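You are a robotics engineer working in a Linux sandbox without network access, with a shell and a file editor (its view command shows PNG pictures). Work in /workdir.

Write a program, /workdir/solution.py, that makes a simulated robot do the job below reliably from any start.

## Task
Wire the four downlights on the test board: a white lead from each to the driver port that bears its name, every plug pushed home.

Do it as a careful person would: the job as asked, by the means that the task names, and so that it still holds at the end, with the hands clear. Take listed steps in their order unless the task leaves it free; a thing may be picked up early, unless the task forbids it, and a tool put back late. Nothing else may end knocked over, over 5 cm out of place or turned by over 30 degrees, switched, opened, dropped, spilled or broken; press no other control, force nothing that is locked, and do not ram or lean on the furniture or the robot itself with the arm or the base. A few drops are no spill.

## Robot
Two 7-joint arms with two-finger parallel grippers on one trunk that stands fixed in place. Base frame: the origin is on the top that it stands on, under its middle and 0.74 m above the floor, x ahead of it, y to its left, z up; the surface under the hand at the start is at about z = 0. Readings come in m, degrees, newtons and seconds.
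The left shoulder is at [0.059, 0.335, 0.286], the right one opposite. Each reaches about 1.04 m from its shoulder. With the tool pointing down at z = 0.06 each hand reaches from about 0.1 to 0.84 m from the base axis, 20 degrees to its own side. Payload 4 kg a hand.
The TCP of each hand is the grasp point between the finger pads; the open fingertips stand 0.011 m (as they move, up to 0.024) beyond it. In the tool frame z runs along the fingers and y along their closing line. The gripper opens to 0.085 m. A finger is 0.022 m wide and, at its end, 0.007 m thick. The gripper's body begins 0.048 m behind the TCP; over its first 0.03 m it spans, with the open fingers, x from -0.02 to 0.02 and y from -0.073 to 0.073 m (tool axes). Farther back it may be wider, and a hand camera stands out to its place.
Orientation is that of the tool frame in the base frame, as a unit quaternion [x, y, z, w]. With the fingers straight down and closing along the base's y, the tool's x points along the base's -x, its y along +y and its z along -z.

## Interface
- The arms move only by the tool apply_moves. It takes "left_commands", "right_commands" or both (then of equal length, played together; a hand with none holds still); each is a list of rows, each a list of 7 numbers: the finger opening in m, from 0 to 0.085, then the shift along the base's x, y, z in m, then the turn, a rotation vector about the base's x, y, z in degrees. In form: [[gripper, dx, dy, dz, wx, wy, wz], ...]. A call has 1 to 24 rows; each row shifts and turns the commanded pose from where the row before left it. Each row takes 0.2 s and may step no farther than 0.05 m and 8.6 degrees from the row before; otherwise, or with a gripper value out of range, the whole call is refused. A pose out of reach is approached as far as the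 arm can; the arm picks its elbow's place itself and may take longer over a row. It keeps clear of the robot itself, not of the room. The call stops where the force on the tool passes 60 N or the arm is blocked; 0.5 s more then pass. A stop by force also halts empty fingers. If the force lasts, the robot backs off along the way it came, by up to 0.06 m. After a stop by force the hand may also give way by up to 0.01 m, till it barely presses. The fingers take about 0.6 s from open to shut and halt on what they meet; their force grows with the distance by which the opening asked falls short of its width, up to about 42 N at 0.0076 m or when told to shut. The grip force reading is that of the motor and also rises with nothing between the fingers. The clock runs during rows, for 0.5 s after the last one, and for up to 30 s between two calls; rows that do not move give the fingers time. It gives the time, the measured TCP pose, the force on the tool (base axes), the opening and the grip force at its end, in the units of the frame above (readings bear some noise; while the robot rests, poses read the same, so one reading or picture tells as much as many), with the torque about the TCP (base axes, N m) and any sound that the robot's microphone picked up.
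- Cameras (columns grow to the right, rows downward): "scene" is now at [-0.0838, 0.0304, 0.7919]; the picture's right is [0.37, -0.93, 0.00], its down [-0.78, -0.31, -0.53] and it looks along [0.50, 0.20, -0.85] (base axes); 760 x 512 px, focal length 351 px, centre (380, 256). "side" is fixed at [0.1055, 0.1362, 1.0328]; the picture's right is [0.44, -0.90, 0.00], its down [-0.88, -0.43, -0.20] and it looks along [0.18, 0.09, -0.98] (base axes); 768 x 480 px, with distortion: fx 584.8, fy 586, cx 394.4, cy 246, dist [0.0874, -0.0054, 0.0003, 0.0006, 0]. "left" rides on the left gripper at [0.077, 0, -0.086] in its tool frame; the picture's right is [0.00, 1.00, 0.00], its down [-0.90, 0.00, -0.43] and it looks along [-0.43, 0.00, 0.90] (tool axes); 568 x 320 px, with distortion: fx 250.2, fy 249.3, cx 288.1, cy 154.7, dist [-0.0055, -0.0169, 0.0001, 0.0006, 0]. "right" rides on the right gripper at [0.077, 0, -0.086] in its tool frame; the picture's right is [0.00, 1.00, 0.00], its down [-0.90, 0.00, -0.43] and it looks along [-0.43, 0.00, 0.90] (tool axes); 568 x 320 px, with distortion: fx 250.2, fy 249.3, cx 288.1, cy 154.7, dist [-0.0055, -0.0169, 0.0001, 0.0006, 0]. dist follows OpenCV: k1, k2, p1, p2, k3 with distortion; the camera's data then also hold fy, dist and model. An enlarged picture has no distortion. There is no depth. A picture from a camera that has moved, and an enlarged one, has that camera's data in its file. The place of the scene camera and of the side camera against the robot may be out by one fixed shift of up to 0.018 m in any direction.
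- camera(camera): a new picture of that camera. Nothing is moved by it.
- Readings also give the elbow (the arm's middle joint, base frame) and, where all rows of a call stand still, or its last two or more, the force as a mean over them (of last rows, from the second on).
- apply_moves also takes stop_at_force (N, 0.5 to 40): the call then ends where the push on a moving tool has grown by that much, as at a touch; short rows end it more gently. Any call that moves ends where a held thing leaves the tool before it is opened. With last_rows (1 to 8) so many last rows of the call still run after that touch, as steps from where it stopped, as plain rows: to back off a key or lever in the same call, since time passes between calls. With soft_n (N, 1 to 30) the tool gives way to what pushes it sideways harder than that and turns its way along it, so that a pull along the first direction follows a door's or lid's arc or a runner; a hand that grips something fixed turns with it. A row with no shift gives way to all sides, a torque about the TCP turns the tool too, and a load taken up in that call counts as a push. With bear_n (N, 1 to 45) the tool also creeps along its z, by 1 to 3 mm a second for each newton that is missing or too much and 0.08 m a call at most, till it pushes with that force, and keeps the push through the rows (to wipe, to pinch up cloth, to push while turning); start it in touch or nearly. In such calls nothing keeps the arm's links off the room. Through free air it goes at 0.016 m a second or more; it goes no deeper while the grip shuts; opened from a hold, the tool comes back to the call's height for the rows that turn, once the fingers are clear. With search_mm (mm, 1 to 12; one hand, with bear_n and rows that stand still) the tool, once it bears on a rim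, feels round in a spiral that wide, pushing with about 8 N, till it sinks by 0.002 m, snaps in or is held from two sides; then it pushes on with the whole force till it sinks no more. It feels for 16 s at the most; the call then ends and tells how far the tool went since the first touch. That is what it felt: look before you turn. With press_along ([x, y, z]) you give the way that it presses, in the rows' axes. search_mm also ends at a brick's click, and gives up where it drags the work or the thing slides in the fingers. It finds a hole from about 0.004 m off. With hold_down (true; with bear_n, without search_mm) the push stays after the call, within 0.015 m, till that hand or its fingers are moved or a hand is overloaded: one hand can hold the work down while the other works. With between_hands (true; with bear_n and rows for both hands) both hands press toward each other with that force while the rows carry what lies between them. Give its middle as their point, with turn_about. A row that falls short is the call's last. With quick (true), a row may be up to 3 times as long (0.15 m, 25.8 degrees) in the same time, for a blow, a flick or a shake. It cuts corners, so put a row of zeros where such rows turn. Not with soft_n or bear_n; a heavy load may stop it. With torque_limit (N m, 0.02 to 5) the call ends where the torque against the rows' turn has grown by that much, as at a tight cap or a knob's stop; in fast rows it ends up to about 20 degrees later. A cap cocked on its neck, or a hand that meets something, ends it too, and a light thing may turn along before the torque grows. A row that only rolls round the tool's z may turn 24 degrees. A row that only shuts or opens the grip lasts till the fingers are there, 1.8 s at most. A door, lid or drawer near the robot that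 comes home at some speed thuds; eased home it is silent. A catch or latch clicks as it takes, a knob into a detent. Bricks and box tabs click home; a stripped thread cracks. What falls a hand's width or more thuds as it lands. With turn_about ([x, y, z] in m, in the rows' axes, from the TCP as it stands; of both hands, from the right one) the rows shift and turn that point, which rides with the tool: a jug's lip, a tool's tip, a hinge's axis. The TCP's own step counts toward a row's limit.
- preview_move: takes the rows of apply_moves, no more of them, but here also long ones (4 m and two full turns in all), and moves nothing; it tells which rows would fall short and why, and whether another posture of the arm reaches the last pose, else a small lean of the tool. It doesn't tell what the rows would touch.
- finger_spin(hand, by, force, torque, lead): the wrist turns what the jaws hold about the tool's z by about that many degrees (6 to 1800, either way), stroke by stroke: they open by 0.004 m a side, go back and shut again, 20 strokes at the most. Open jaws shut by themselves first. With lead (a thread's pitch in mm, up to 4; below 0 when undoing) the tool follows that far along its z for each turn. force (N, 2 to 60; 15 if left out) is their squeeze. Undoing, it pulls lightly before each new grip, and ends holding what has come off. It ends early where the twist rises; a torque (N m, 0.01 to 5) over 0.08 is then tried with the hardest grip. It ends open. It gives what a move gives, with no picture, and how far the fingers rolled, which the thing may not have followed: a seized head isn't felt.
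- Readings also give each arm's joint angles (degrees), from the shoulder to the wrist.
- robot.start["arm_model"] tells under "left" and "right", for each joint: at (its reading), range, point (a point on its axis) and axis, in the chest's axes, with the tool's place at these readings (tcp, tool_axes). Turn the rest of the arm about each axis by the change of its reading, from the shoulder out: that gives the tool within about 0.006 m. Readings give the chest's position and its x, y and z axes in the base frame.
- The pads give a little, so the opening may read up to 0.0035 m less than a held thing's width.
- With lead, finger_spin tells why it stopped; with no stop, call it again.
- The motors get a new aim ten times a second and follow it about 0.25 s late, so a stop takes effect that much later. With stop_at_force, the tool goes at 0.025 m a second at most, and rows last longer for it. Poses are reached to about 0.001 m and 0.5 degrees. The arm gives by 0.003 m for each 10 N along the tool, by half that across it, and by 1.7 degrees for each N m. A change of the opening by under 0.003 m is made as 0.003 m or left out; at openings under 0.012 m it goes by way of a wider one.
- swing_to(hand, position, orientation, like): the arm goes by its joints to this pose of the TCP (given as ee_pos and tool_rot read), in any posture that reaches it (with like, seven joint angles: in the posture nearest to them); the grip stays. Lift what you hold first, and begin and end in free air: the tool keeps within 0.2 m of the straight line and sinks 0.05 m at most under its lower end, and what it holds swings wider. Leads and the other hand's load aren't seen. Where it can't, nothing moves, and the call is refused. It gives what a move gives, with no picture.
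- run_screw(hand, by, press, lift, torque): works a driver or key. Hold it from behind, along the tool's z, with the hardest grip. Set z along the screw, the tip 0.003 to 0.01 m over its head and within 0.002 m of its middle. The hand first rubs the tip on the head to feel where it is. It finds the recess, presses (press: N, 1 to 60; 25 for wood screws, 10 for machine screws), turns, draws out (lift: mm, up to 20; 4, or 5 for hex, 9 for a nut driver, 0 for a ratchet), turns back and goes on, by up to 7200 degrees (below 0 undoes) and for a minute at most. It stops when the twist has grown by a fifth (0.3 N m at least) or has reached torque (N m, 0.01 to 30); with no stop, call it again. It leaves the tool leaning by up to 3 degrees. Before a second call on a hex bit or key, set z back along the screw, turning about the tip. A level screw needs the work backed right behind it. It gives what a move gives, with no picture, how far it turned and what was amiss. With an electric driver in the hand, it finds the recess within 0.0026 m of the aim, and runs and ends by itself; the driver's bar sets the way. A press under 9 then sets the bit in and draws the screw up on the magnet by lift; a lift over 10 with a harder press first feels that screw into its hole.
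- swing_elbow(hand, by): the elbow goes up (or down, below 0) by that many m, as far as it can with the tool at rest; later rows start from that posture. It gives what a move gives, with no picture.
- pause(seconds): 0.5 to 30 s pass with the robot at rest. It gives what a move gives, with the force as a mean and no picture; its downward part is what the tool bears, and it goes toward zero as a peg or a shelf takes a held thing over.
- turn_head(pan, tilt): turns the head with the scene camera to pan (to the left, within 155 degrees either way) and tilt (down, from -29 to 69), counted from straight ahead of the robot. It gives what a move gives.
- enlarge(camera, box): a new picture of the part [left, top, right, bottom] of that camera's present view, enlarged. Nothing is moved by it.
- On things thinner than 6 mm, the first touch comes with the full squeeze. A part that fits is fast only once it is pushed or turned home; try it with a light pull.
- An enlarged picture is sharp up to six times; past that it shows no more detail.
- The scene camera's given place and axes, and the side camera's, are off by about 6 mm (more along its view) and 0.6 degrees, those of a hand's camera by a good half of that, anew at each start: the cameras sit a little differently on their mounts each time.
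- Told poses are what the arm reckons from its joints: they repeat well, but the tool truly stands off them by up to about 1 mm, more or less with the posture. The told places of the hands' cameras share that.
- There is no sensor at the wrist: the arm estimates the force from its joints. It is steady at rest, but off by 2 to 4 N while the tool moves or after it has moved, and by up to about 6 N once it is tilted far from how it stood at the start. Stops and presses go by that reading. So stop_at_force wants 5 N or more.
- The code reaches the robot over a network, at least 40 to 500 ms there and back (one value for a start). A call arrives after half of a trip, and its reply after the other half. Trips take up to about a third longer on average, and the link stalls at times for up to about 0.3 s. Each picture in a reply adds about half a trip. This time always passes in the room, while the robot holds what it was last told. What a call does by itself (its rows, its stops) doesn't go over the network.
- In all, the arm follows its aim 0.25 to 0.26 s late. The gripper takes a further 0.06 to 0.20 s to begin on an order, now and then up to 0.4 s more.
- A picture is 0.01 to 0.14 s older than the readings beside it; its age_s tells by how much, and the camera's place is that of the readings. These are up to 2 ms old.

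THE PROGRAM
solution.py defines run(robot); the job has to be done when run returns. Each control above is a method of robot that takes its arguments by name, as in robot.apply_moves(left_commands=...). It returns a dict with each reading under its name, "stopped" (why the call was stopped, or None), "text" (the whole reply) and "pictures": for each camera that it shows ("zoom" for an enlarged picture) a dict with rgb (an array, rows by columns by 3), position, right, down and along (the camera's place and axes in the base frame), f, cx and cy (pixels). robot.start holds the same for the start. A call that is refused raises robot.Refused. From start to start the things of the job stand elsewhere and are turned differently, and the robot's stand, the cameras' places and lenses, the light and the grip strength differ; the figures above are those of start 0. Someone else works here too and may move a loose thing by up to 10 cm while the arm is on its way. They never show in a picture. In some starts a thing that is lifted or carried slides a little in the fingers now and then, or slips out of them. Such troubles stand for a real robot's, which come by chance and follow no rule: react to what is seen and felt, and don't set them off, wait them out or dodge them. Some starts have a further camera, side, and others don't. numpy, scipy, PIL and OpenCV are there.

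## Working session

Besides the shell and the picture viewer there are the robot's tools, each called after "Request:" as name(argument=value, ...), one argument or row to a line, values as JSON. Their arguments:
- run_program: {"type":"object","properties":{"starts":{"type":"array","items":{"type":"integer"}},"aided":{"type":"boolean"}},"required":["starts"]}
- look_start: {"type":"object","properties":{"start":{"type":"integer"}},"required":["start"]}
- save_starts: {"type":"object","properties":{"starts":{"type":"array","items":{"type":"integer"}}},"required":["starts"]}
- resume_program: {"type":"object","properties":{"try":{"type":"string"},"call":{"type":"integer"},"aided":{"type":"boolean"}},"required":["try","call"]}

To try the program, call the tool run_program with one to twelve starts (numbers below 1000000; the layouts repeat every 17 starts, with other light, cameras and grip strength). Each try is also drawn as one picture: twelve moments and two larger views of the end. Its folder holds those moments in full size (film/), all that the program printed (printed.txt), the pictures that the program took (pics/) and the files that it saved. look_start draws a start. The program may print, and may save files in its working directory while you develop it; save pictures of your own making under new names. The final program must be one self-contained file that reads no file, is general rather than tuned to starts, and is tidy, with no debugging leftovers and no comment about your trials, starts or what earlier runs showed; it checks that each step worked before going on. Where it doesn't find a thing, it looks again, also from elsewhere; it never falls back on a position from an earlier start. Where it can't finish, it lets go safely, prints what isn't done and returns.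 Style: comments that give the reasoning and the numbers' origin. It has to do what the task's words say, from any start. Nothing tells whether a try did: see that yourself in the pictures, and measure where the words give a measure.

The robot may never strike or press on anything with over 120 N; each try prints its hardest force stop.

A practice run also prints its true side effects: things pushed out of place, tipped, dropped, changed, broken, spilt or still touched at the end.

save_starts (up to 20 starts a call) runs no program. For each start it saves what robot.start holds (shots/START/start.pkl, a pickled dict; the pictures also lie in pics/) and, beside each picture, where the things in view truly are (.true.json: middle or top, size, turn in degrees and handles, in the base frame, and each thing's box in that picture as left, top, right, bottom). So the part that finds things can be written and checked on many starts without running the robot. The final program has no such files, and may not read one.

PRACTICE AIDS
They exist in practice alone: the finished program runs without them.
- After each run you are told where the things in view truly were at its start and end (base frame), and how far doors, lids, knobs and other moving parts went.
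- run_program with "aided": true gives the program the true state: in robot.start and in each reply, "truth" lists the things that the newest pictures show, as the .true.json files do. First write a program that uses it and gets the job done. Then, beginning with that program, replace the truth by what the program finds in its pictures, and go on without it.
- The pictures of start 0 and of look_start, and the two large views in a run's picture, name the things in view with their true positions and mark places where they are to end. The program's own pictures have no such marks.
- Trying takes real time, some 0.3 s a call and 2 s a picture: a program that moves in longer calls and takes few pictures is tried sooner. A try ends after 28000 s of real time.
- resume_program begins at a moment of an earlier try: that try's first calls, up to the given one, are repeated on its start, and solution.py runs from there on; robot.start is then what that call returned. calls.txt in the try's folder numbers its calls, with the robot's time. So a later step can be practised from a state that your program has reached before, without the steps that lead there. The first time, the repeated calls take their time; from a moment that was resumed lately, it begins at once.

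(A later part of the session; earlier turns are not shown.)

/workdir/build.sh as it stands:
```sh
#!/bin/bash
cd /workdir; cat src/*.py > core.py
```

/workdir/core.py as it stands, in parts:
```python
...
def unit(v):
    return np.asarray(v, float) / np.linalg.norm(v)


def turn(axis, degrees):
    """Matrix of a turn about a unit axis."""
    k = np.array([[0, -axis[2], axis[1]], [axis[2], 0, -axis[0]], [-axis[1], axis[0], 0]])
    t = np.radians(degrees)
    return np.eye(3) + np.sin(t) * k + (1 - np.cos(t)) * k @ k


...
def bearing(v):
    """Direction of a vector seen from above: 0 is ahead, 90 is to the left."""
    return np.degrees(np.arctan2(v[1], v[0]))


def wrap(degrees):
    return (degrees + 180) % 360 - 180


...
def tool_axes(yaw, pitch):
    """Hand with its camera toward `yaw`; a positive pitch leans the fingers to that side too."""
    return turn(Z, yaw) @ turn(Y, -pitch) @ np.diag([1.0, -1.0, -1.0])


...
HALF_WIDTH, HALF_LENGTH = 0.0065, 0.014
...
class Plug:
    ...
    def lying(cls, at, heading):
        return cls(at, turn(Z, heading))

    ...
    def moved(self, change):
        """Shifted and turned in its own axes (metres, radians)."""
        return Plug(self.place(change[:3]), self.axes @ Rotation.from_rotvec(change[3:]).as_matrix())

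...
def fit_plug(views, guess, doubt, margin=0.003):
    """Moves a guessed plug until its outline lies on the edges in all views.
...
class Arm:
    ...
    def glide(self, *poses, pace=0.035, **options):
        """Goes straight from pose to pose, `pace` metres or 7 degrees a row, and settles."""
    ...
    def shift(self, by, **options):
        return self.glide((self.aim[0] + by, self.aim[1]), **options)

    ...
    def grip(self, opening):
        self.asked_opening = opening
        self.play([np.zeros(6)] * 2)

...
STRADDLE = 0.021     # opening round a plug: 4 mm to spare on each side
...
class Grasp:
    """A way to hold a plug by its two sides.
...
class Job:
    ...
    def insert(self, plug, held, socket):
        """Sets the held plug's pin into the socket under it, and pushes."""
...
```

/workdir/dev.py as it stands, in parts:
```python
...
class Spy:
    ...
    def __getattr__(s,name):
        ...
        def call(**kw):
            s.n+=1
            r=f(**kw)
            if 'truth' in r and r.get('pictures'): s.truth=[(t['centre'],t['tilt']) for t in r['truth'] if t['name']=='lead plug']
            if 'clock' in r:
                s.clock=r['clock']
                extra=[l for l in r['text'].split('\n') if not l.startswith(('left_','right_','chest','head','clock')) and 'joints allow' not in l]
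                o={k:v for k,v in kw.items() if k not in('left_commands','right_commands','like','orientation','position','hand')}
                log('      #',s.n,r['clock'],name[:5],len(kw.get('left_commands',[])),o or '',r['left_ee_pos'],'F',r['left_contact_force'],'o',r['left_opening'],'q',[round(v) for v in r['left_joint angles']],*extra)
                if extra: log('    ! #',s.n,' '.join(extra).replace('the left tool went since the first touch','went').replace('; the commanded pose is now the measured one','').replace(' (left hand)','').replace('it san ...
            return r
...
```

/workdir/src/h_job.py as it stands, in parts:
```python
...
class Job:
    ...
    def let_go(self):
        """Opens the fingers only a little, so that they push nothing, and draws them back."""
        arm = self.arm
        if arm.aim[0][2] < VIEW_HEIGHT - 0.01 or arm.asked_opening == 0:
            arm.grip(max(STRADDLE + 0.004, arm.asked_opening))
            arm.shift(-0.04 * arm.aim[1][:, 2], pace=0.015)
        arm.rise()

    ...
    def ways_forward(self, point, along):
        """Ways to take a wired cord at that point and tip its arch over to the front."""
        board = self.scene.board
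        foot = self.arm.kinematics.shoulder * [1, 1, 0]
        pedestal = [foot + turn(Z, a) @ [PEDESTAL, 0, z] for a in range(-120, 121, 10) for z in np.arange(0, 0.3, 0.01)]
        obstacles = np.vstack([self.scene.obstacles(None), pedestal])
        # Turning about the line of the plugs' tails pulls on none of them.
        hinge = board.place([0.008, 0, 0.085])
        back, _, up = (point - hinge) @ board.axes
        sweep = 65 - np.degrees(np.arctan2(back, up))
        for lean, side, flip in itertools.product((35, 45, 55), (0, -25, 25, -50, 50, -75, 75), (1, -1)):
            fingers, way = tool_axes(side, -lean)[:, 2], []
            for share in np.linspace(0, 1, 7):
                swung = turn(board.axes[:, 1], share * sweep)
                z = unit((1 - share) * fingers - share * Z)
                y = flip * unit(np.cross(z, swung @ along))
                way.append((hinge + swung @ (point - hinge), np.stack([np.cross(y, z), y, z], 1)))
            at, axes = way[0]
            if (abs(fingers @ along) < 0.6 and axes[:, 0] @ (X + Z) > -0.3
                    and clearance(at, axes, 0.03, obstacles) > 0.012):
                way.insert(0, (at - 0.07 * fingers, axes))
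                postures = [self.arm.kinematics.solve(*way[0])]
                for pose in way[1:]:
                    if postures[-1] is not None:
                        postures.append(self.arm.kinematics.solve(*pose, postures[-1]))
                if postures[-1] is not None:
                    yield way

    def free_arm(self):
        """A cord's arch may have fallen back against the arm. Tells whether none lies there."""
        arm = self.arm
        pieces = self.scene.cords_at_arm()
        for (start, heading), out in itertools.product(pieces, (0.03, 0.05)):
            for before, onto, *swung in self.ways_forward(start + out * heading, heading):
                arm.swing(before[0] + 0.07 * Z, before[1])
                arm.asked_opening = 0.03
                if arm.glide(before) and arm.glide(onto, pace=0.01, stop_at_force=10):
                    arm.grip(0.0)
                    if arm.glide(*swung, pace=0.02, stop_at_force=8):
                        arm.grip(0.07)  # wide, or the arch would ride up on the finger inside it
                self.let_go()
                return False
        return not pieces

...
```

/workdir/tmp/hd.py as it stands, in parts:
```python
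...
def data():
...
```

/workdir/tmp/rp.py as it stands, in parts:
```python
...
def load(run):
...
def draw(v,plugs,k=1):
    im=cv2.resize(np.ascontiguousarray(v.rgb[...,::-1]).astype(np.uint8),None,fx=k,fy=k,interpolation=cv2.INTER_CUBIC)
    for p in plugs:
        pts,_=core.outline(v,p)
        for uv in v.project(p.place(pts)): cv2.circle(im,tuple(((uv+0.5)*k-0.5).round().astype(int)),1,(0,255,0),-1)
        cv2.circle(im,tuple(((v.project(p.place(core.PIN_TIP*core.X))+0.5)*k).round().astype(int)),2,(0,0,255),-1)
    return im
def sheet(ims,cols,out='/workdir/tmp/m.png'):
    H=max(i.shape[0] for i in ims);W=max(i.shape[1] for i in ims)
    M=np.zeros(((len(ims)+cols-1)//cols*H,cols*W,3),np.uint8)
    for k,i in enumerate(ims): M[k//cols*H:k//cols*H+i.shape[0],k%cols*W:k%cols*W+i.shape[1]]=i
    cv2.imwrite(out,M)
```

Request:
resume_program(
  try="011_start41",
  call=496,
)

```text
start 41: the program ran to its end; ended at 966 s after 71 calls; force stops 1, the hardest at 74 N; side effects: none; picture: runs/018_start41/film.png
truly, at the start (base frame, m): light lead middle [0.425, 0.212, 0.003]; lead plug middle [0.433, -0.044, 0.007], turned 43.0 degrees; lead plug middle [0.417, 0.468, 0.007], turned 78.0 degrees; light lead middle [0.378, 0.151, 0.003]; lead plug middle [0.379, -0.105, 0.007], turned 22.0 degrees; lead plug middle [0.378, 0.407, 0.007], turned 150.0 degrees; light lead middle [0.305, 0.353, 0.003]; lead plug middle [0.328, 0.099, 0.007], turned 61.0 degrees; lead plug middle [0.279, 0.607, 0.007], turned 150.0 degrees; light lead middle [0.302, 0.293, 0.003]; lead plug middle [0.315, 0.038, 0.007], turned 24.0 degrees; lead plug middle [0.3, 0.548, 0.007], turned -122.0 degrees
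truly, at the end (base frame, m): light lead middle [0.248, 0.139, 0.076]; lead plug middle [0.23, -0.03, 0.055], turned 179.0 degrees; lead plug middle [0.213, 0.283, 0.058], turned 1.0 degrees; light lead middle [0.248, 0.385, 0.071]; lead plug middle [0.213, 0.237, 0.059], turned 180.0 degrees; lead plug middle [0.23, 0.55, 0.055], turned 1.0 degrees; light lead middle [0.309, 0.294, 0.052]; lead plug middle [0.238, 0.134, 0.023], turned -64.0 degrees; lead plug middle [0.23, 0.43, 0.055], turned -1.0 degrees; light lead middle [0.29, 0.218, 0.142]; lead plug middle [0.23, 0.09, 0.055], turned -177.0 degrees; lead plug middle [0.214, 0.329, 0.059], turned 1.0 degrees; drain trap middle [0.305, -0.405, 0.029], turned 0.0 degrees
```

```bash
cd /workdir; grep -v '^      #' runs/018_start41/log.txt | cut -c1-200 | tail -n +3
```

```text
pieces [(array([0.086, 0.273, 0.168]), array([ 0.27, -0.94,  0.21])), (array([0.106, 0.285, 0.135]), array([-0.5 , -0.86, -0.1 ])), (array([0.1  , 0.281, 0.183]), array([-0.29, -0.9 , -0.31])), (array
grip (0.0,) 0.0022 [0.0938 0.2449 0.1744]
grip (0.07,) 0.0698 [0.3621 0.2444 0.151 ]
grip (0.07,) 0.0698 [0.3621 0.2444 0.151 ]
free False
    ! # 29 heard: pop stops so far: 1, the hardest at 74 N stopped in row 5: the force on the tool passed its limit at 74 N (the readings are from after the stop) z 0.2585
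    ! # 30 stops so far: 1, the hardest at 74 N z 0.3064
    ! # 31 stops so far: 1, the hardest at 74 N z 0.3062
grip (0.085,) 0.0853 [0.1762 0.2569 0.3062]
    ! # 34 stops so far: 1, the hardest at 74 N z 0.3194
    ! # 36 stops so far: 1, the hardest at 74 N z 0.2657
    ! # 38 stops so far: 1, the hardest at 74 N z 0.3186
    ! # 40 stops so far: 1, the hardest at 74 N z 0.3064
    ! # 42 stops so far: 1, the hardest at 74 N z 0.3278
pieces [(array([0.108, 0.287, 0.138]), array([-0.55, -0.81, -0.21]))]
    ! # 44 stops so far: 1, the hardest at 74 N z 0.2544
    ! # 45 stops so far: 1, the hardest at 74 N z 0.1846
    ! # 46 stops so far: 1, the hardest at 74 N z 0.1271
    ! # 47 stops so far: 1, the hardest at 74 N z 0.127
grip (0.0,) 0.0022 [0.0806 0.2457 0.127 ]
    ! # 49 stops so far: 1, the hardest at 74 N z 0.1468
    ! # 50 stops so far: 1, the hardest at 74 N z 0.1468
grip (0.07,) 0.0698 [0.3551 0.246  0.1468]
    ! # 52 stops so far: 1, the hardest at 74 N z 0.1468
grip (0.07,) 0.0698 [0.3551 0.246  0.1468]
    ! # 54 stops so far: 1, the hardest at 74 N z 0.1869
    ! # 55 stops so far: 1, the hardest at 74 N z 0.2383
free False
    ! # 57 stops so far: 1, the hardest at 74 N z 0.3069
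    ! # 58 stops so far: 1, the hardest at 74 N z 0.3069
grip (0.085,) 0.0853 [0.1765 0.2571 0.3069]
    ! # 61 stops so far: 1, the hardest at 74 N z 0.3192
    ! # 63 stops so far: 1, the hardest at 74 N z 0.2649
    ! # 65 stops so far: 1, the hardest at 74 N z 0.3185
    ! # 67 stops so far: 1, the hardest at 74 N z 0.3059
    ! # 69 stops so far: 1, the hardest at 74 N z 0.3266
pieces []
free True
real 216 calls 71
```

View /workdir/runs/018_start41/obs.png

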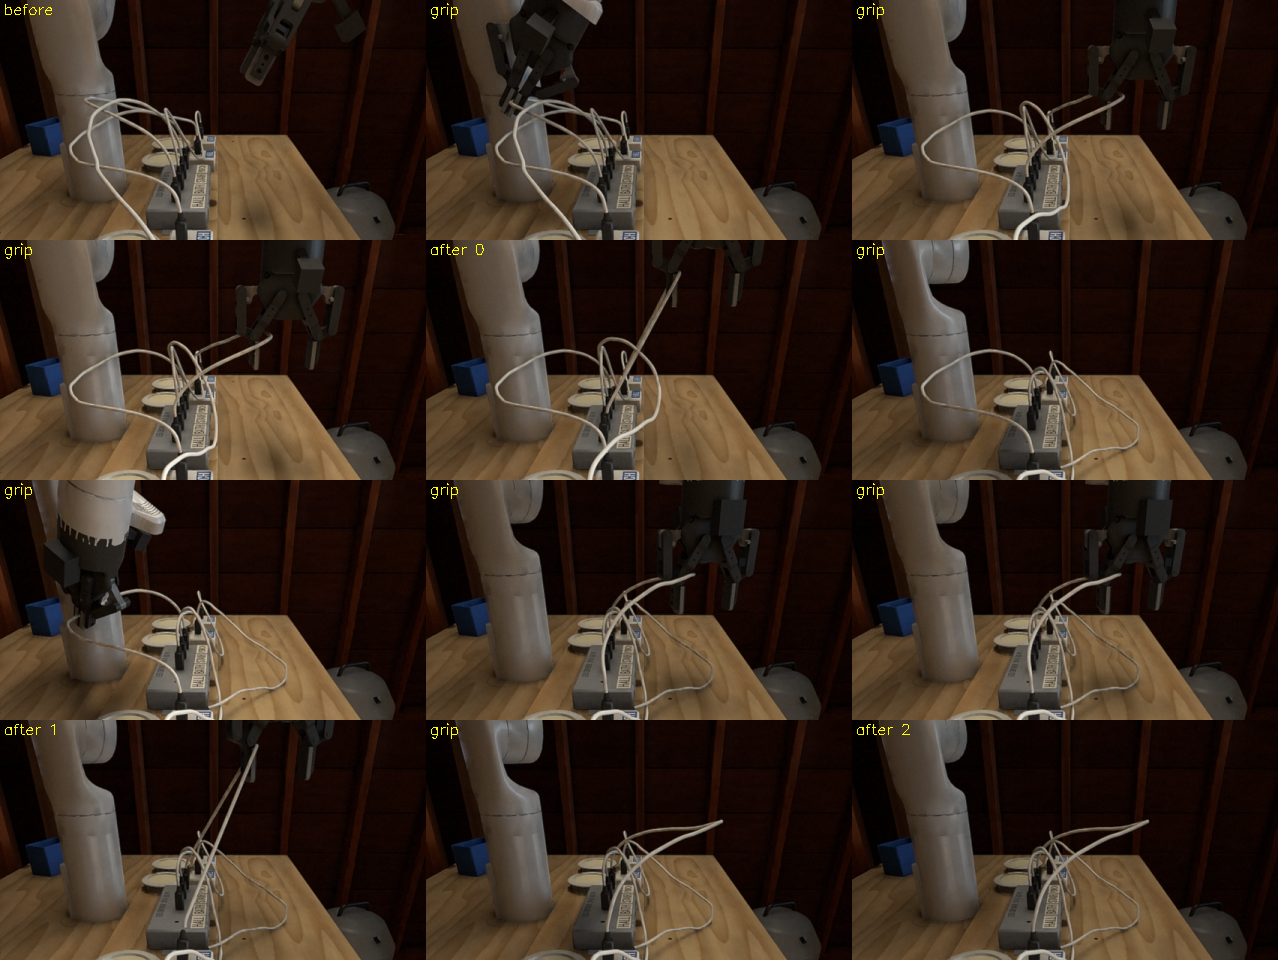

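```bash
cd /workdir; python - <<'E'
s=open('src/h_job.py').read()
s=s.replace("z = unit((1 - share) * fingers - share * Z)","z = unit((1 - share) * fingers + share * tool_axes(board.yaw, -55)[:, 2])")
s=s.replace("sweep = 65 - np","sweep = 60 - np")
s=s.replace('''                    if arm.glide(*swung, pace=0.02, stop_at_force=8):
                        arm.grip(0.07)  # wide, or the arch would ride up on the finger inside it
                self.let_go()
''','''                    arm.glide(*swung, pace=0.02, stop_at_force=8)
                    arm.grip(0.03)
                    arm.shift(-0.03 * arm.aim[1][:, 2], pace=0.01, stop_at_force=8)
                self.let_go()
''').replace("arm.grip(max(STRADDLE + 0.004, arm.asked_opening))","arm.grip(STRADDLE + 0.004)")
open('src/h_job.py','w').write(s)
s=open('dev.py').read()
s=s.replace("and 'joints allow' not in l]","and 'joints allow' not in l and not l.startswith('stops so far')]")
open('dev.py','w').write(s)
E
./build.sh
```

```text
(no output)
```

Request:
resume_program(
  try="011_start41",
  call=496,
)

```text
start 41: the program ran to its end; ended at 1011 s after 94 calls; force stops 0; side effects: none; picture: runs/019_start41/film.png
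truly, at the start (base frame, m): light lead middle [0.425, 0.212, 0.003]; lead plug middle [0.433, -0.044, 0.007], turned 43.0 degrees; lead plug middle [0.417, 0.468, 0.007], turned 78.0 degrees; light lead middle [0.378, 0.151, 0.003]; lead plug middle [0.379, -0.105, 0.007], turned 22.0 degrees; lead plug middle [0.378, 0.407, 0.007], turned 150.0 degrees; light lead middle [0.305, 0.353, 0.003]; lead plug middle [0.328, 0.099, 0.007], turned 61.0 degrees; lead plug middle [0.279, 0.607, 0.007], turned 150.0 degrees; light lead middle [0.302, 0.293, 0.003]; lead plug middle [0.315, 0.038, 0.007], turned 24.0 degrees; lead plug middle [0.3, 0.548, 0.007], turned -122.0 degrees
truly, at the end (base frame, m): light lead middle [0.24, 0.153, 0.144]; lead plug middle [0.23, -0.03, 0.055], turned 179.0 degrees; lead plug middle [0.213, 0.283, 0.058], turned 1.0 degrees; light lead middle [0.235, 0.378, 0.089]; lead plug middle [0.213, 0.237, 0.059], turned 180.0 degrees; lead plug middle [0.23, 0.55, 0.055], turned 1.0 degrees; light lead middle [0.241, 0.278, 0.157]; lead plug middle [0.214, 0.191, 0.059], turned -179.0 degrees; lead plug middle [0.23, 0.43, 0.055], turned -1.0 degrees; light lead middle [0.159, 0.22, 0.146]; lead plug middle [0.23, 0.09, 0.054], turned -177.0 degrees; lead plug middle [0.213, 0.329, 0.059], turned 1.0 degrees; drain trap middle [0.305, -0.405, 0.029], turned 0.0 degrees
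```

```bash
cd /workdir; grep -v '^      #' runs/019_start41/log.txt | cut -c1-120 | tail -n +3; python -c "
import cv2; im=cv2.imread('runs/019_start41/obs.png'); cv2.imwrite('tmp/m.png',cv2.resize(im,None,fx=.75,fy=.75,interpolation=cv2.INTER_AREA))"
```

```text
pieces [(array([0.086, 0.273, 0.168]), array([ 0.27, -0.94,  0.21])), (array([0.106, 0.285, 0.135]), array([-0.5 , -0.86
grip (0.0,) 0.0022 [0.0941 0.2449 0.1736]
grip (0.03,) 0.0299 [0.3556 0.245  0.1629]
grip (0.025,) 0.0248 [0.3803 0.2447 0.18  ]
free False
pieces [(array([0.09 , 0.275, 0.158]), array([ 0.12, -0.86,  0.5 ])), (array([0.109, 0.289, 0.14 ]), array([-0.52, -0.83
grip (0.0,) 0.0025 [0.0968 0.2322 0.1824]
grip (0.03,) 0.0302 [0.3587 0.2326 0.1641]
grip (0.025,) 0.0252 [0.3832 0.2325 0.1818]
free False
pieces [(array([0.109, 0.289, 0.14 ]), array([-0.52, -0.83, -0.21])), (array([0.097, 0.278, 0.128]), array([-0.37, -0.93
grip (0.0,) 0.0022 [0.0828 0.2473 0.1297]
grip (0.03,) 0.0299 [0.3464 0.2477 0.1574]
grip (0.025,) 0.0248 [0.3709 0.2478 0.1747]
    ! # 78 left hand out of reach, approached as far as the arm can: row 2 (row 2: joint 6 at its end (1 is at the shoul
free False
grip (0.085,) 0.0853 [0.1759 0.2567 0.3069]
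pieces []
free True
real 273 calls 94
```

View /workdir/tmp/m.png

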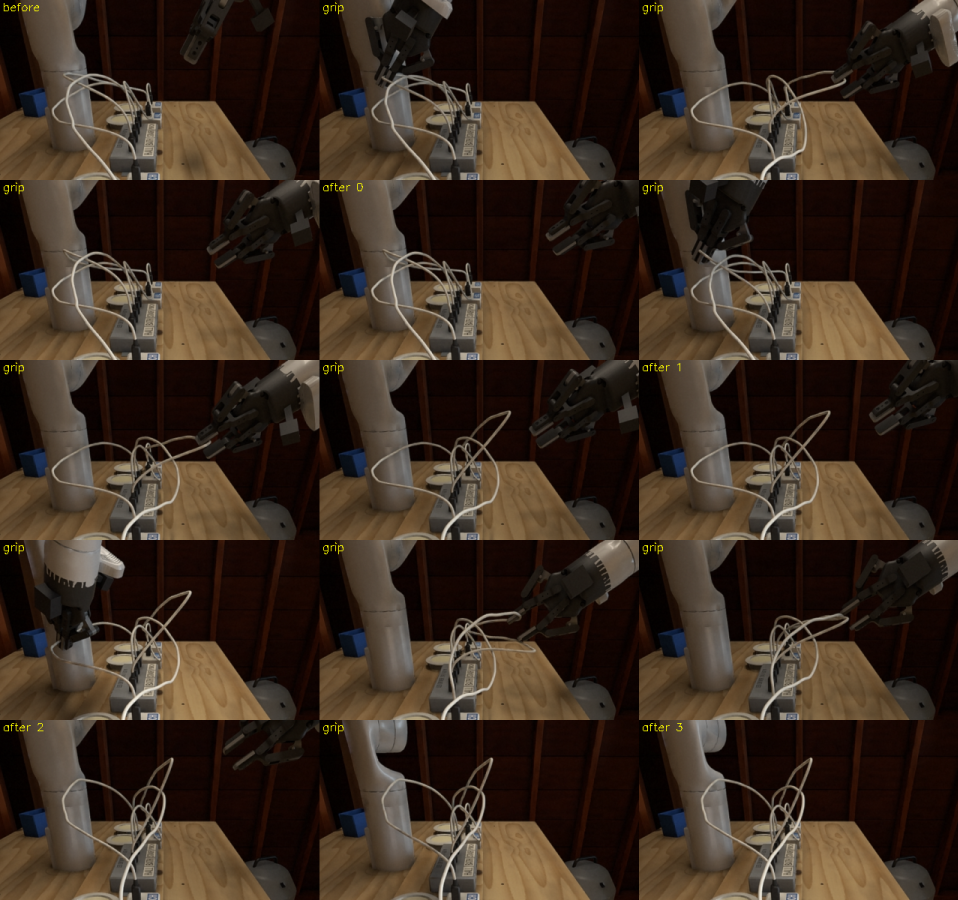

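```bash
cd /workdir; python - <<'E'
s=open('src/h_job.py').read()
s=s.replace('''        sweep = 60 - np.degrees(np.arctan2(back, up))
''','''        first = np.degrees(np.arctan2(back, up))
''').replace('''            for share in np.linspace(0, 1, 7):
                swung = turn(board.axes[:, 1], share * sweep)
''','''            for angle in [*np.linspace(first, 55, 7), 78, 100]:
                swung, share = turn(board.axes[:, 1], angle - first), min((angle - first) / (55 - first), 1)
''').replace('''                    arm.glide(*swung, pace=0.02, stop_at_force=8)
''','''                    # The cord springs back part of the way, so it is bent well over and held there.
                    if arm.glide(*swung, pace=0.02, stop_at_force=8):
                        self.robot.pause(seconds=5)
                        arm.glide(swung[-2], swung[-3], stop_at_force=8)
''')
open('src/h_job.py','w').write(s)
E
./build.sh
```

```text
(no output)
```

Request:
resume_program(
  try="011_start41",
  call=496,
)

```text
start 41: the program ran to its end; ended at 993 s after 74 calls; force stops 0; side effects: none; picture: runs/020_start41/film.png
truly, at the start (base frame, m): light lead middle [0.425, 0.212, 0.003]; lead plug middle [0.433, -0.044, 0.007], turned 43.0 degrees; lead plug middle [0.417, 0.468, 0.007], turned 78.0 degrees; light lead middle [0.378, 0.151, 0.003]; lead plug middle [0.379, -0.105, 0.007], turned 22.0 degrees; lead plug middle [0.378, 0.407, 0.007], turned 150.0 degrees; light lead middle [0.305, 0.353, 0.003]; lead plug middle [0.328, 0.099, 0.007], turned 61.0 degrees; lead plug middle [0.279, 0.607, 0.007], turned 150.0 degrees; light lead middle [0.302, 0.293, 0.003]; lead plug middle [0.315, 0.038, 0.007], turned 24.0 degrees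; lead plug middle [0.3, 0.548, 0.007], turned -122.0 degrees
truly, at the end (base frame, m): light lead middle [0.256, 0.145, 0.099]; lead plug middle [0.23, -0.03, 0.055], turned 178.0 degrees; lead plug middle [0.213, 0.283, 0.058], turned 1.0 degrees; light lead middle [0.241, 0.378, 0.083]; lead plug middle [0.213, 0.237, 0.059], turned 180.0 degrees; lead plug middle [0.23, 0.55, 0.055], turned 1.0 degrees; light lead middle [0.293, 0.28, 0.096]; lead plug middle [0.214, 0.191, 0.059], turned -179.0 degrees; lead plug middle [0.23, 0.43, 0.055], turned -1.0 degrees; light lead middle [0.29, 0.226, 0.111]; lead plug middle [0.23, 0.09, 0.054], turned -178.0 degrees; lead plug middle [0.214, 0.329, 0.059], turned 1.0 degrees; drain trap middle [0.305, -0.405, 0.029], turned 0.0 degrees
```

```bash
cd /workdir; grep -v '^      #' runs/020_start41/log.txt | cut -c1-120 | tail -n +3; python -c "
import cv2; im=cv2.imread('runs/020_start41/obs.png'); cv2.imwrite('tmp/m.png',cv2.resize(im,None,fx=.7,fy=.7,interpolation=cv2.INTER_AREA))"
```

```text
pieces [(array([0.086, 0.273, 0.168]), array([ 0.17, -0.98,  0.1 ])), (array([0.106, 0.285, 0.135]), array([-0.5 , -0.86
grip (0.0,) 0.0022 [0.0922 0.244  0.1705]
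grip (0.03,) 0.0299 [0.349  0.2435 0.1744]
grip (0.025,) 0.0248 [0.3733 0.243  0.1919]
free False
pieces [(array([0.109, 0.289, 0.14 ]), array([-0.52, -0.83, -0.21])), (array([0.097, 0.278, 0.128]), array([-0.37, -0.93
grip (0.0,) 0.0022 [0.083  0.2468 0.1289]
grip (0.03,) 0.0299 [0.3403 0.2467 0.1672]
grip (0.025,) 0.0248 [0.3652 0.2461 0.1841]
free False
grip (0.085,) 0.0853 [0.1761 0.2564 0.3065]
pieces []
free True
real 272 calls 74
```

View /workdir/tmp/m.png

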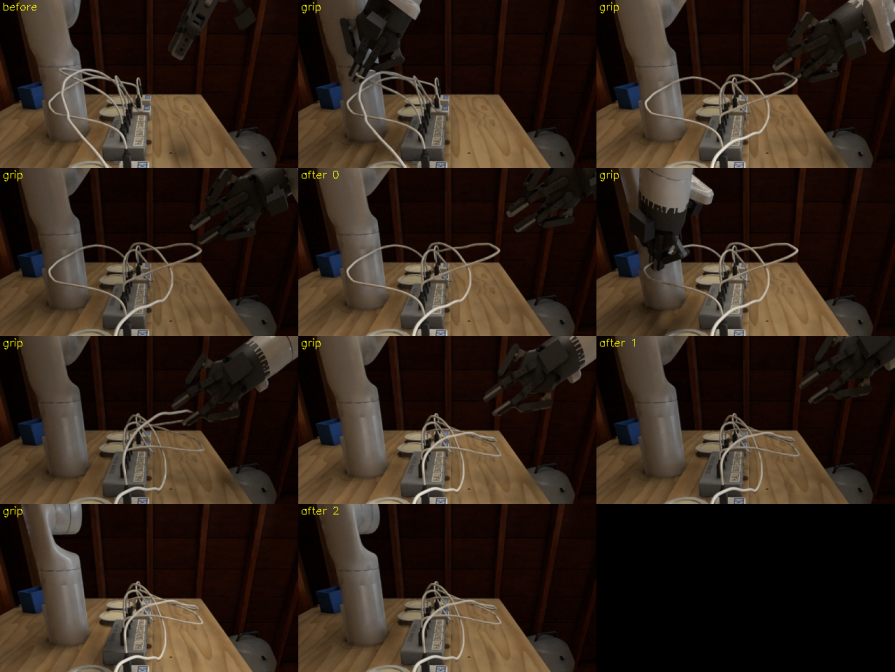

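```bash
cd /workdir; cat tmp/hd.py; ls -la tmp/*.pkl 2>/dev/null | head
```

```text
"""dataset of in-hand pictures"""
from rp import *
import glob,os
def data():
    if os.path.exists('/workdir/tmp/hd.pkl'): return pickle.load(open('/workdir/tmp/hd.pkl','rb'))
    out=[]
    for d in sorted(glob.glob('/workdir/runs/011_*')):
        L=open(d+'/log.txt').read().split('\n'); V,b=load(d.split('/')[-1])
        for l in L:
            if l.startswith('  in_hand'):
                v=V[int(l.split('@')[1])]; v.rgb=v.rgb.astype(np.uint8); out.append((d[-2:],v))
    pickle.dump(out,open('/workdir/tmp/hd.pkl','wb')); return out
-rw-r--r-- 1 agent agent 361084363 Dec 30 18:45 tmp/ds.pkl
-rw-r--r-- 1 agent agent 117634679 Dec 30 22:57 tmp/hd.pkl
```

```bash
cd /workdir; cat > tmp/hv.py <<'E'
import sys; sys.path.insert(0,'/workdir/tmp')
from hd import *
from core import *
D=data()
held=Grasp(45).held()
def fit_old(view,guess):
    fits = [fit_plug([view], Plug(guess.at + slide * guess.pin, guess.axes), np.array([0.003, 0.0007, 0.001, 0.005, 0.03, 0.01]), 0.0007) for slide in (0, 0.005, -0.005)]
    return max(fits,key=lambda f:f[1])
def fit_open(view,guess):
    g=Plug.lying(np.append(guess.at[:2],HALF_WIDTH),bearing(guess.pin))
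    fits=[fit_plug([view], g.moved(np.array([slide,0,0,0,0,yaw])), np.array([0.003,0.002,0.0003,0.01,0.02,0.08]),0.0007) for slide in np.arange(-0.010,0.021,0.005) for yaw in (0,0.17,-0.17)]
    return max(fits,key=lambda f:f[1])
def fit_new(view,guess):
    fits = [fit_plug([view], Plug(guess.at + slide * guess.pin, guess.axes), np.array([0.003, 0.0007, 0.001, 0.005, 0.03, 0.01]), 0.0007) for slide in np.arange(-0.015,0.016,0.005)]
    return max(fits,key=lambda f:f[1])
def job(k):
    r,v=D[k]; v.rgb=v.rgb.astype(np.float32)
    op=v.opening>0.015
    h=Grasp(45,lift=0.002).held() if op else held
    guess=Plug(v.tool_at+v.tool_axes@h.at,v.tool_axes@h.axes)
    t=np.array(min(v.truth,key=lambda t:np.linalg.norm(t[0]-guess.at))[0])
    a=fit_old(v,guess); b=(fit_open if op else fit_new)(v,guess)
    L=lambda p:((p-guess.at)@guess.axes*1000).round(1)
    return r,v.n,op,L(t),L(a[0].at),a[1],L(b[0].at),b[1],wrap(bearing(b[0].pin)-bearing(guess.pin)),b[0]
if __name__=='__main__':
  from multiprocessing import Pool
  R=Pool(6).map(job,range(len(D)))
  for op in (True,False):
    Q=[x for x in R if x[2]==op]
    print('open' if op else 'shut',len(Q),'old bad',sum(abs(x[3][0]-x[4][0])>2.5 for x in Q),'new bad',sum(abs(x[3][0]-x[6][0])>2.5 for x in Q), 'share pct',np.percentile([x[7] for x in Q],[5,25,50]).round(2))
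    for x in Q:
        if abs(x[3][0]-x[6][0])>2.5 or op and abs(x[3][0])>5: print(x[0],x[1],'true',x[3],'old',x[4][0],round(x[5],2),'new',x[6],round(x[7],2),round(x[8]) if op else '')
E
OMP_NUM_THREADS=1 python tmp/hv.py
```

```text
open 49 old bad 15 new bad 2 share pct [0.99 1.   1.  ]
38 593 true [ 6.3  0.2 -0.1] old 6.5 0.99 new [ 6.5 -0.6 -0.7] 0.99 -3
39 174 true [ 8.7 -2.  -0.9] old -2.1 0.41 new [ 7.7 -2.  -1.5] 1.0 -15
39 255 true [ 8.3 -0.8  0.2] old 7.4 0.49 new [ 7.2 -0.5 -0.4] 0.99 -7
39 442 true [31.6 11.6 -0.3] old 9.7 0.12 new [-4.5  4.5 -0.8] 0.48 27
39 484 true [25.4  5.2 -0.1] old 3.3 0.28 new [28.4  4.5 -0.6] 1.0 15
41 396 true [11.  -0.9 -0.1] old 2.0 0.44 new [11.4 -1.5 -0.6] 1.0 -8
42 166 true [ 7.3 -0.6 -0.2] old -6.5 0.44 new [ 8.6 -3.  -0.8] 1.0 -15
42 228 true [ 6.6 -0.3  0.1] old -2.4 0.48 new [ 7.7 -2.1 -0.5] 1.0 -12
42 473 true [5.1 0.1 0.8] old -4.0 0.44 new [4.  0.  0.2] 1.0 8
45 468 true [ 5.9 -0.7  0.1] old 6.7 0.85 new [ 6.6 -1.1 -0.5] 1.0 -5
46 379 true [10.1  2.2  0.9] old 10.6 1.0 new [10.5  0.6  0.4] 1.0 3
46 621 true [15.8 -5.2 -0.1] old 1.8 0.39 new [16.3 -4.3 -0.6] 1.0 -20
47 178 true [ 6.3 -2.5 -0.6] old -4.8 0.44 new [ 5.4 -1.7 -1.2] 1.0 -13
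shut 167 old bad 8 new bad 11 share pct [0.57 0.7  0.77]
39 127 true [0.4 1.1 1. ] old 0.0 0.71 new [-15.   -0.8   0. ] 0.79 
42 171 true [15.1 -3.7 -0.7] old 1.5 0.62 new [ 1.5 -1.6  0. ] 0.62 
42 236 true [-8.3 -1.1 -2.6] old -2.1 0.84 new [-2.1 -1.1 -0.1] 0.84 
43 501 true [0.3 0.2 0.3] old -0.2 0.5 new [-18.5   0.7  -0. ] 0.79 
43 504 true [-4.2  0.3  0.3] old -1.0 0.5 new [-0.8  0.4 -0.2] 0.69 
44 178 true [-1.  -0.2 -0. ] old -4.8 0.59 new [-4.8  0.2  0.1] 0.59 
44 254 true [-3.9 -0.4  0.9] old -0.8 0.56 new [-0.8 -0.   0.1] 0.56 
45 134 true [-3.   0.6  0.1] old -3.5 0.0 new [11.2  0.8  0.3] 0.24 
45 252 true [-0.8  1.   0.8] old 0.1 0.57 new [-11.7   0.6   0.3] 0.57 
46 791 true [11.2 -0.4 -0.9] old 10.6 0.92 new [-17.4  -3.2  -0. ] 0.94 
47 424 true [-2.8  0.8 -0.1] old -3.7 0.0 new [ 9.4  0.4 -0.1] 0.27 
```

```bash
cd /workdir; python - <<'E'
import glob,re,collections
C=collections.defaultdict(lambda:[0,0])
for f in glob.glob('runs/01[01]_*/log.txt')+glob.glob('runs/009_*/log.txt'):
    L=[l for l in open(f) if not l.startswith('      #')]
    for i,l in enumerate(L):
        if l.startswith('  > pick'):
            m=re.search(r'G\(t(\S+) c(\S+) l(\S+) f(\S+) u(\S+)\)',l)
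            bad=False
            for k in L[i+1:]:
                if k.startswith(('  survey','  > lean','> plug_in')): break
                if k.startswith('FAILED'): bad=k.split('@')[0][7:40]; break
            key=(abs(int(m[3])),abs(float(m[4])),m[5])
            C[key][0]+=1
            if bad: C[key][1]+=1; C[key].append(re.sub(r'[0-9.]','',bad)[:22])
for k in sorted(C): print(k,C[k][:2],dict(collections.Counter(C[k][2:])))
E
python lg.py 011_start48 0 | cut -c1-260; grep -n "gap 7" runs/011_start48/log.txt
```

```text
(0, 0.0, '0.001') [110, 1] {"inspect the arm can't ": 1}
(0, 0.0, '0.005') [9, 1] {'carry the plug slipped': 1}
(0, 0.001, '0.0005') [63, 0] {}
(0, 0.008, '0.001') [4, 0] {}
(8, 0.0, '0.001') [11, 1] {'carry the hand was sto': 1}
(8, 0.0, '0.005') [2, 2] {'close_at the fingers s': 1, 'close_at the fingers c': 1}
(8, 0.008, '0.005') [2, 2] {'close_at the fingers s': 1, 'close_at the fingers c': 1}
(16, 0.0, '0.001') [12, 1] {'close_at the fingers s': 1}
 |S45 *[?]0.322,-0.099 h-98 *[?]0.430,0.081 h-90 *[?]0.307,0.082 h-84 *[?]0.360,0.129 h-77 *[?]0.401,0.407 h82 *[?]0.323,0.580 h104 *[?]0.432,0.593 h90 *[?]0.286,0.623 h80
TUG mv (0.307,0.082 h-84) (0.374,0.011 h-90) @73 t20 c1 |S17 *[?]0.323,0.516 h89 P[(0, 0.508)]
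 PICK IN (0.323,0.516 h89) 2 @112 snap gap-0.7 |S20 *[0]0.366,0.033 h-81
 PICK IN (0.366,0.033 h-81) 4 @156 snap HAND [-5.8 -0.2 0.1] true-est [0.8 0.3 0.9] tilt 2 @ 162 gap-0.6 |S16
TUG mv (0.371,0.130 h-62) (0.374,0.051 h-90) @190 t0 c1 |S17 *[?]0.286,0.551 h93 P[(1, 0.508)]
 PICK IN (0.374,0.050 h-88) 1 @229 snap gap-0.2 |S16 *[1]0.284,0.492 h90
 mv (0.283,0.492 h90) (0.343,0.471 h90) @263 t0 c1 l16 LEAN HAND [-4.9 -1.2 -0.1] true-est [-0.7 9.5 -0.6] tilt 90 @ 275 IN (0.343,0.467 h90) 7 @277 HAND [10.9 -0.5 -0.5] true-est [1. 0.1 0.8] tilt 0 @ 280 {282 went: [0.0045, -0.0009, -0.0247]  z 0.0667} HAND 
TUG mv (0.401,0.407 h82) (0.393,0.481 h90) @318 t20 c1 |S17 *[?]0.332,-0.025 h-97 P[(2, 0.51)]
 PICK IN (0.332,-0.025 h-97) 0 @357 {362 went: [-0.0001, 0.0008, -0.0035] z 0.0729} snap gap-0.6 |S16 *[2]0.366,0.362 h64
 PICK IN (0.366,0.362 h64) 6 @397 snap gap-0.4 |S12
 PICK IN (0.432,0.593 h90) 3 @433 snap gap-0.6 |S16 *[3]0.394,0.183 h-56
 mv (0.395,0.183 h-56) (0.393,0.181 h-90) @467 t0 c1 LEAN IN (0.393,0.177 h-90) 5 @481 snap gap-0.2 |S0 gap-0.7 gap-0.4 gap0.3 gap-0.4 gap-0.8 gap-0.1 gap-0.4 gap2.0 gap1.8 <real 1146 calls 538>
243:  gap 7 1.8 true-est [ 1.  -0.6  2.7] tilt 4 @ 291
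254:  gap 7 1.8 true-est [ 2.  -0.6  1.7] tilt 5 @ 302
449:  gap 7 2.0 true-est [ 1.  -1.6  2.7] tilt 4 @ 527
459:  gap 7 1.8 true-est [ 1.  -0.6  2.7] tilt 4 @ 538
```

```bash
cd /workdir; python - <<'E'
import sys; sys.path.insert(0,'tmp')
import rp,numpy as np
V,b=rp.load('011_start48')
print([n for n in V if 240<n<305])
rp.sheet([rp.draw(V[n],[]) for n in (280,283,289,291)],2)
E
```

```text
[241, 243, 245, 247, 249, 251, 253, 255, 257, 259, 261, 263, 266, 275, 280, 283, 289, 291, 300, 302, 304]
```

View /workdir/tmp/m.png

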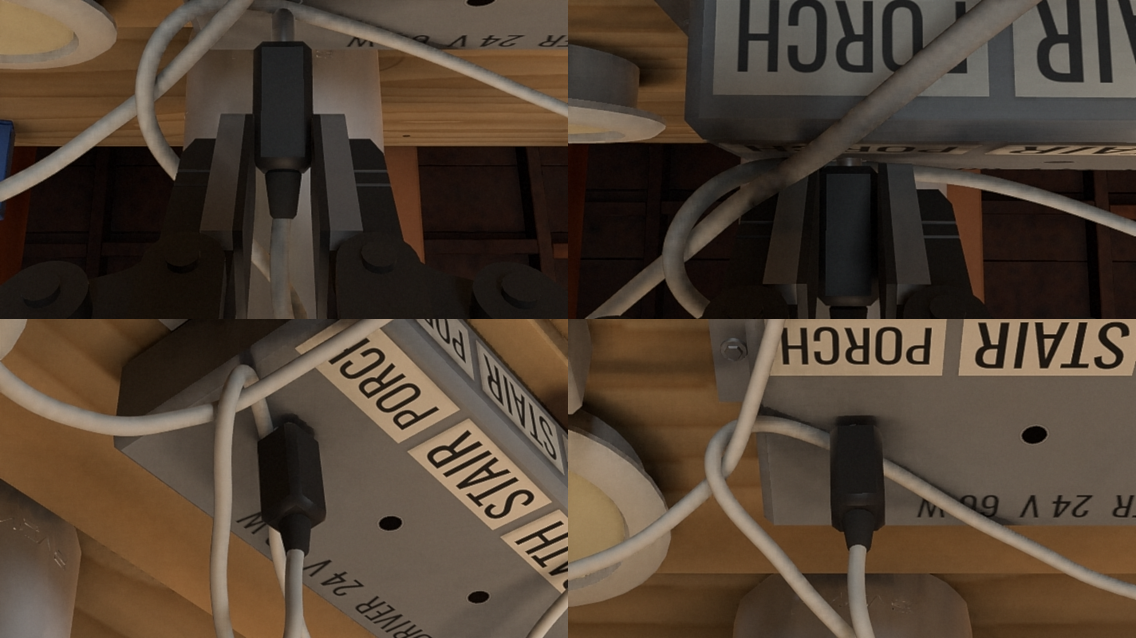

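```bash
cd /workdir; for r in 49 43 39; do echo == $r; grep -v '^      #' runs/011_start$r/log.txt | grep -n -m1 -B14 "no plug has room\|no room to take" | grep -E "survey|FAILED|^[0-9]+.>" | cut -c1-330 | tail -4; done; grep "survey @" runs/011_start49/log.txt | tail -1 | cut -c1-300; python lg.py 011_start49 0 | cut -c1-200 | head -12
```

```text
== 49
70-FAILED carry the hand was stopped with the plug in it @ 343
74-  survey @ 346 371 7 of 7 | *[?]0.373,-0.015 h-87 *[?]0.347,0.097 h-89 [2]0.389,0.143 h-86 [1]0.360,0.145 h-93 *[?]0.293,0.607 h97 [1]0.394,0.654 h90 [2]0.354,0.654 h90
75-> tug [] @ 371 583.1
76:FAILED tug no plug has room to be pulled @ 371
== 43
10-  survey @ 24 69 8 of 8 | *[?]0.323,-0.106 h-89 *[?]0.407,-0.093 h-86 *[?]0.288,0.047 h-104 *[?]0.281,0.112 h-90 *[?]0.320,0.402 h79 *[?]0.375,0.418 h94 *[?]0.345,0.556 h86 *[?]0.290,0.624 h89
11-> tug [] @ 69 87.5
13-> move_plug [(0.2808 0.1114 0.0053 h-91 p-2.0 r-0) (0.3523 0.0443 0.0068 h-90 p0.0 r0)] @ 73 91.2
14:FAILED move_plug there is no room to take the plug @ 73
== 39
69-FAILED close_at the fingers shut to 0.0000, not to the plug's width @ 312
71-  survey @ 315 332 5 of 5 | [1]0.342,0.004 h-81 [?]0.334,0.012 h-84 [?]0.408,0.043 h-92 [?]0.365,0.510 h87 [?]0.425,0.555 h88
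74-> move_plug [(0.3418 0.0036 0.0067 h-81 p-0.8 r-0) (0.3622 0.0508 0.0067 h-90 p0.0 r0)] @ 340 620.7
75:FAILED move_plug there is no room to take the plug @ 340
  survey @ 827 839 7 of 7 | [?]0.373,-0.015 h-87 [?]0.347,0.097 h-89 [2]0.389,0.143 h-86 [1]0.360,0.145 h-93 [?]0.293,0.607 h97 [1]0.394,0.654 h90 [2]0.354,0.654 h90
 |S45 *[?]0.400,-0.126 h-88 *[?]0.338,-0.061 h-89 *[?]0.352,0.013 h-90 *[?]0.321,0.145 h-87 *[?]0.386,0.387 h92 *[?]0.330,0.452 h91 *[?]0.349,0.527 h90 *[?]0.290,0.658 h94
TUG mv (0.330,0.453 h91) (0.394,0.524 h90) @73 t0 c1 |S17 *[?]0.338,0.016 h-90 P[(0, 0.511)]
 PICK IN (0.392,0.525 h86) 2 @116 snap gap-1.4 |S16
 mv (0.339,0.024 h-92) (0.373,0.064 h-90) @154 t0 c1 l16 <FAILED close_at the fingers shut to 0.0000, not to the plug's width @ 160> x x x {213 left hand out of reach, approached as far as the arm can
TUG mv (0.349,0.527 h90) (0.394,0.654 h90) @262 t0 c1 |S21 *[?]0.359,0.145 h-93 P[(1, 0.51)]
TUG mv (0.386,0.387 h92) (0.354,0.654 h90) @299 t20 c1 l8 |S17 *[?]0.389,0.143 h-86 P[(1, 0.51), (2, 0.512)]
TUG mv (0.321,0.145 h-86) (0.373,0.064 h-90) @336 t0 c1 l8 {343 stopped in row 7: the held thing left the tool z 0.049} <FAILED carry the hand was stopped with the plug in it @ 343> |S25 *[?]0.373,-0.
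TUG <FAILED tug no plug has room to be pulled @ 371> |S12
TUG <FAILED tug no plug has room to be pulled @ 827> |S12 <real 1014 calls 839>
```

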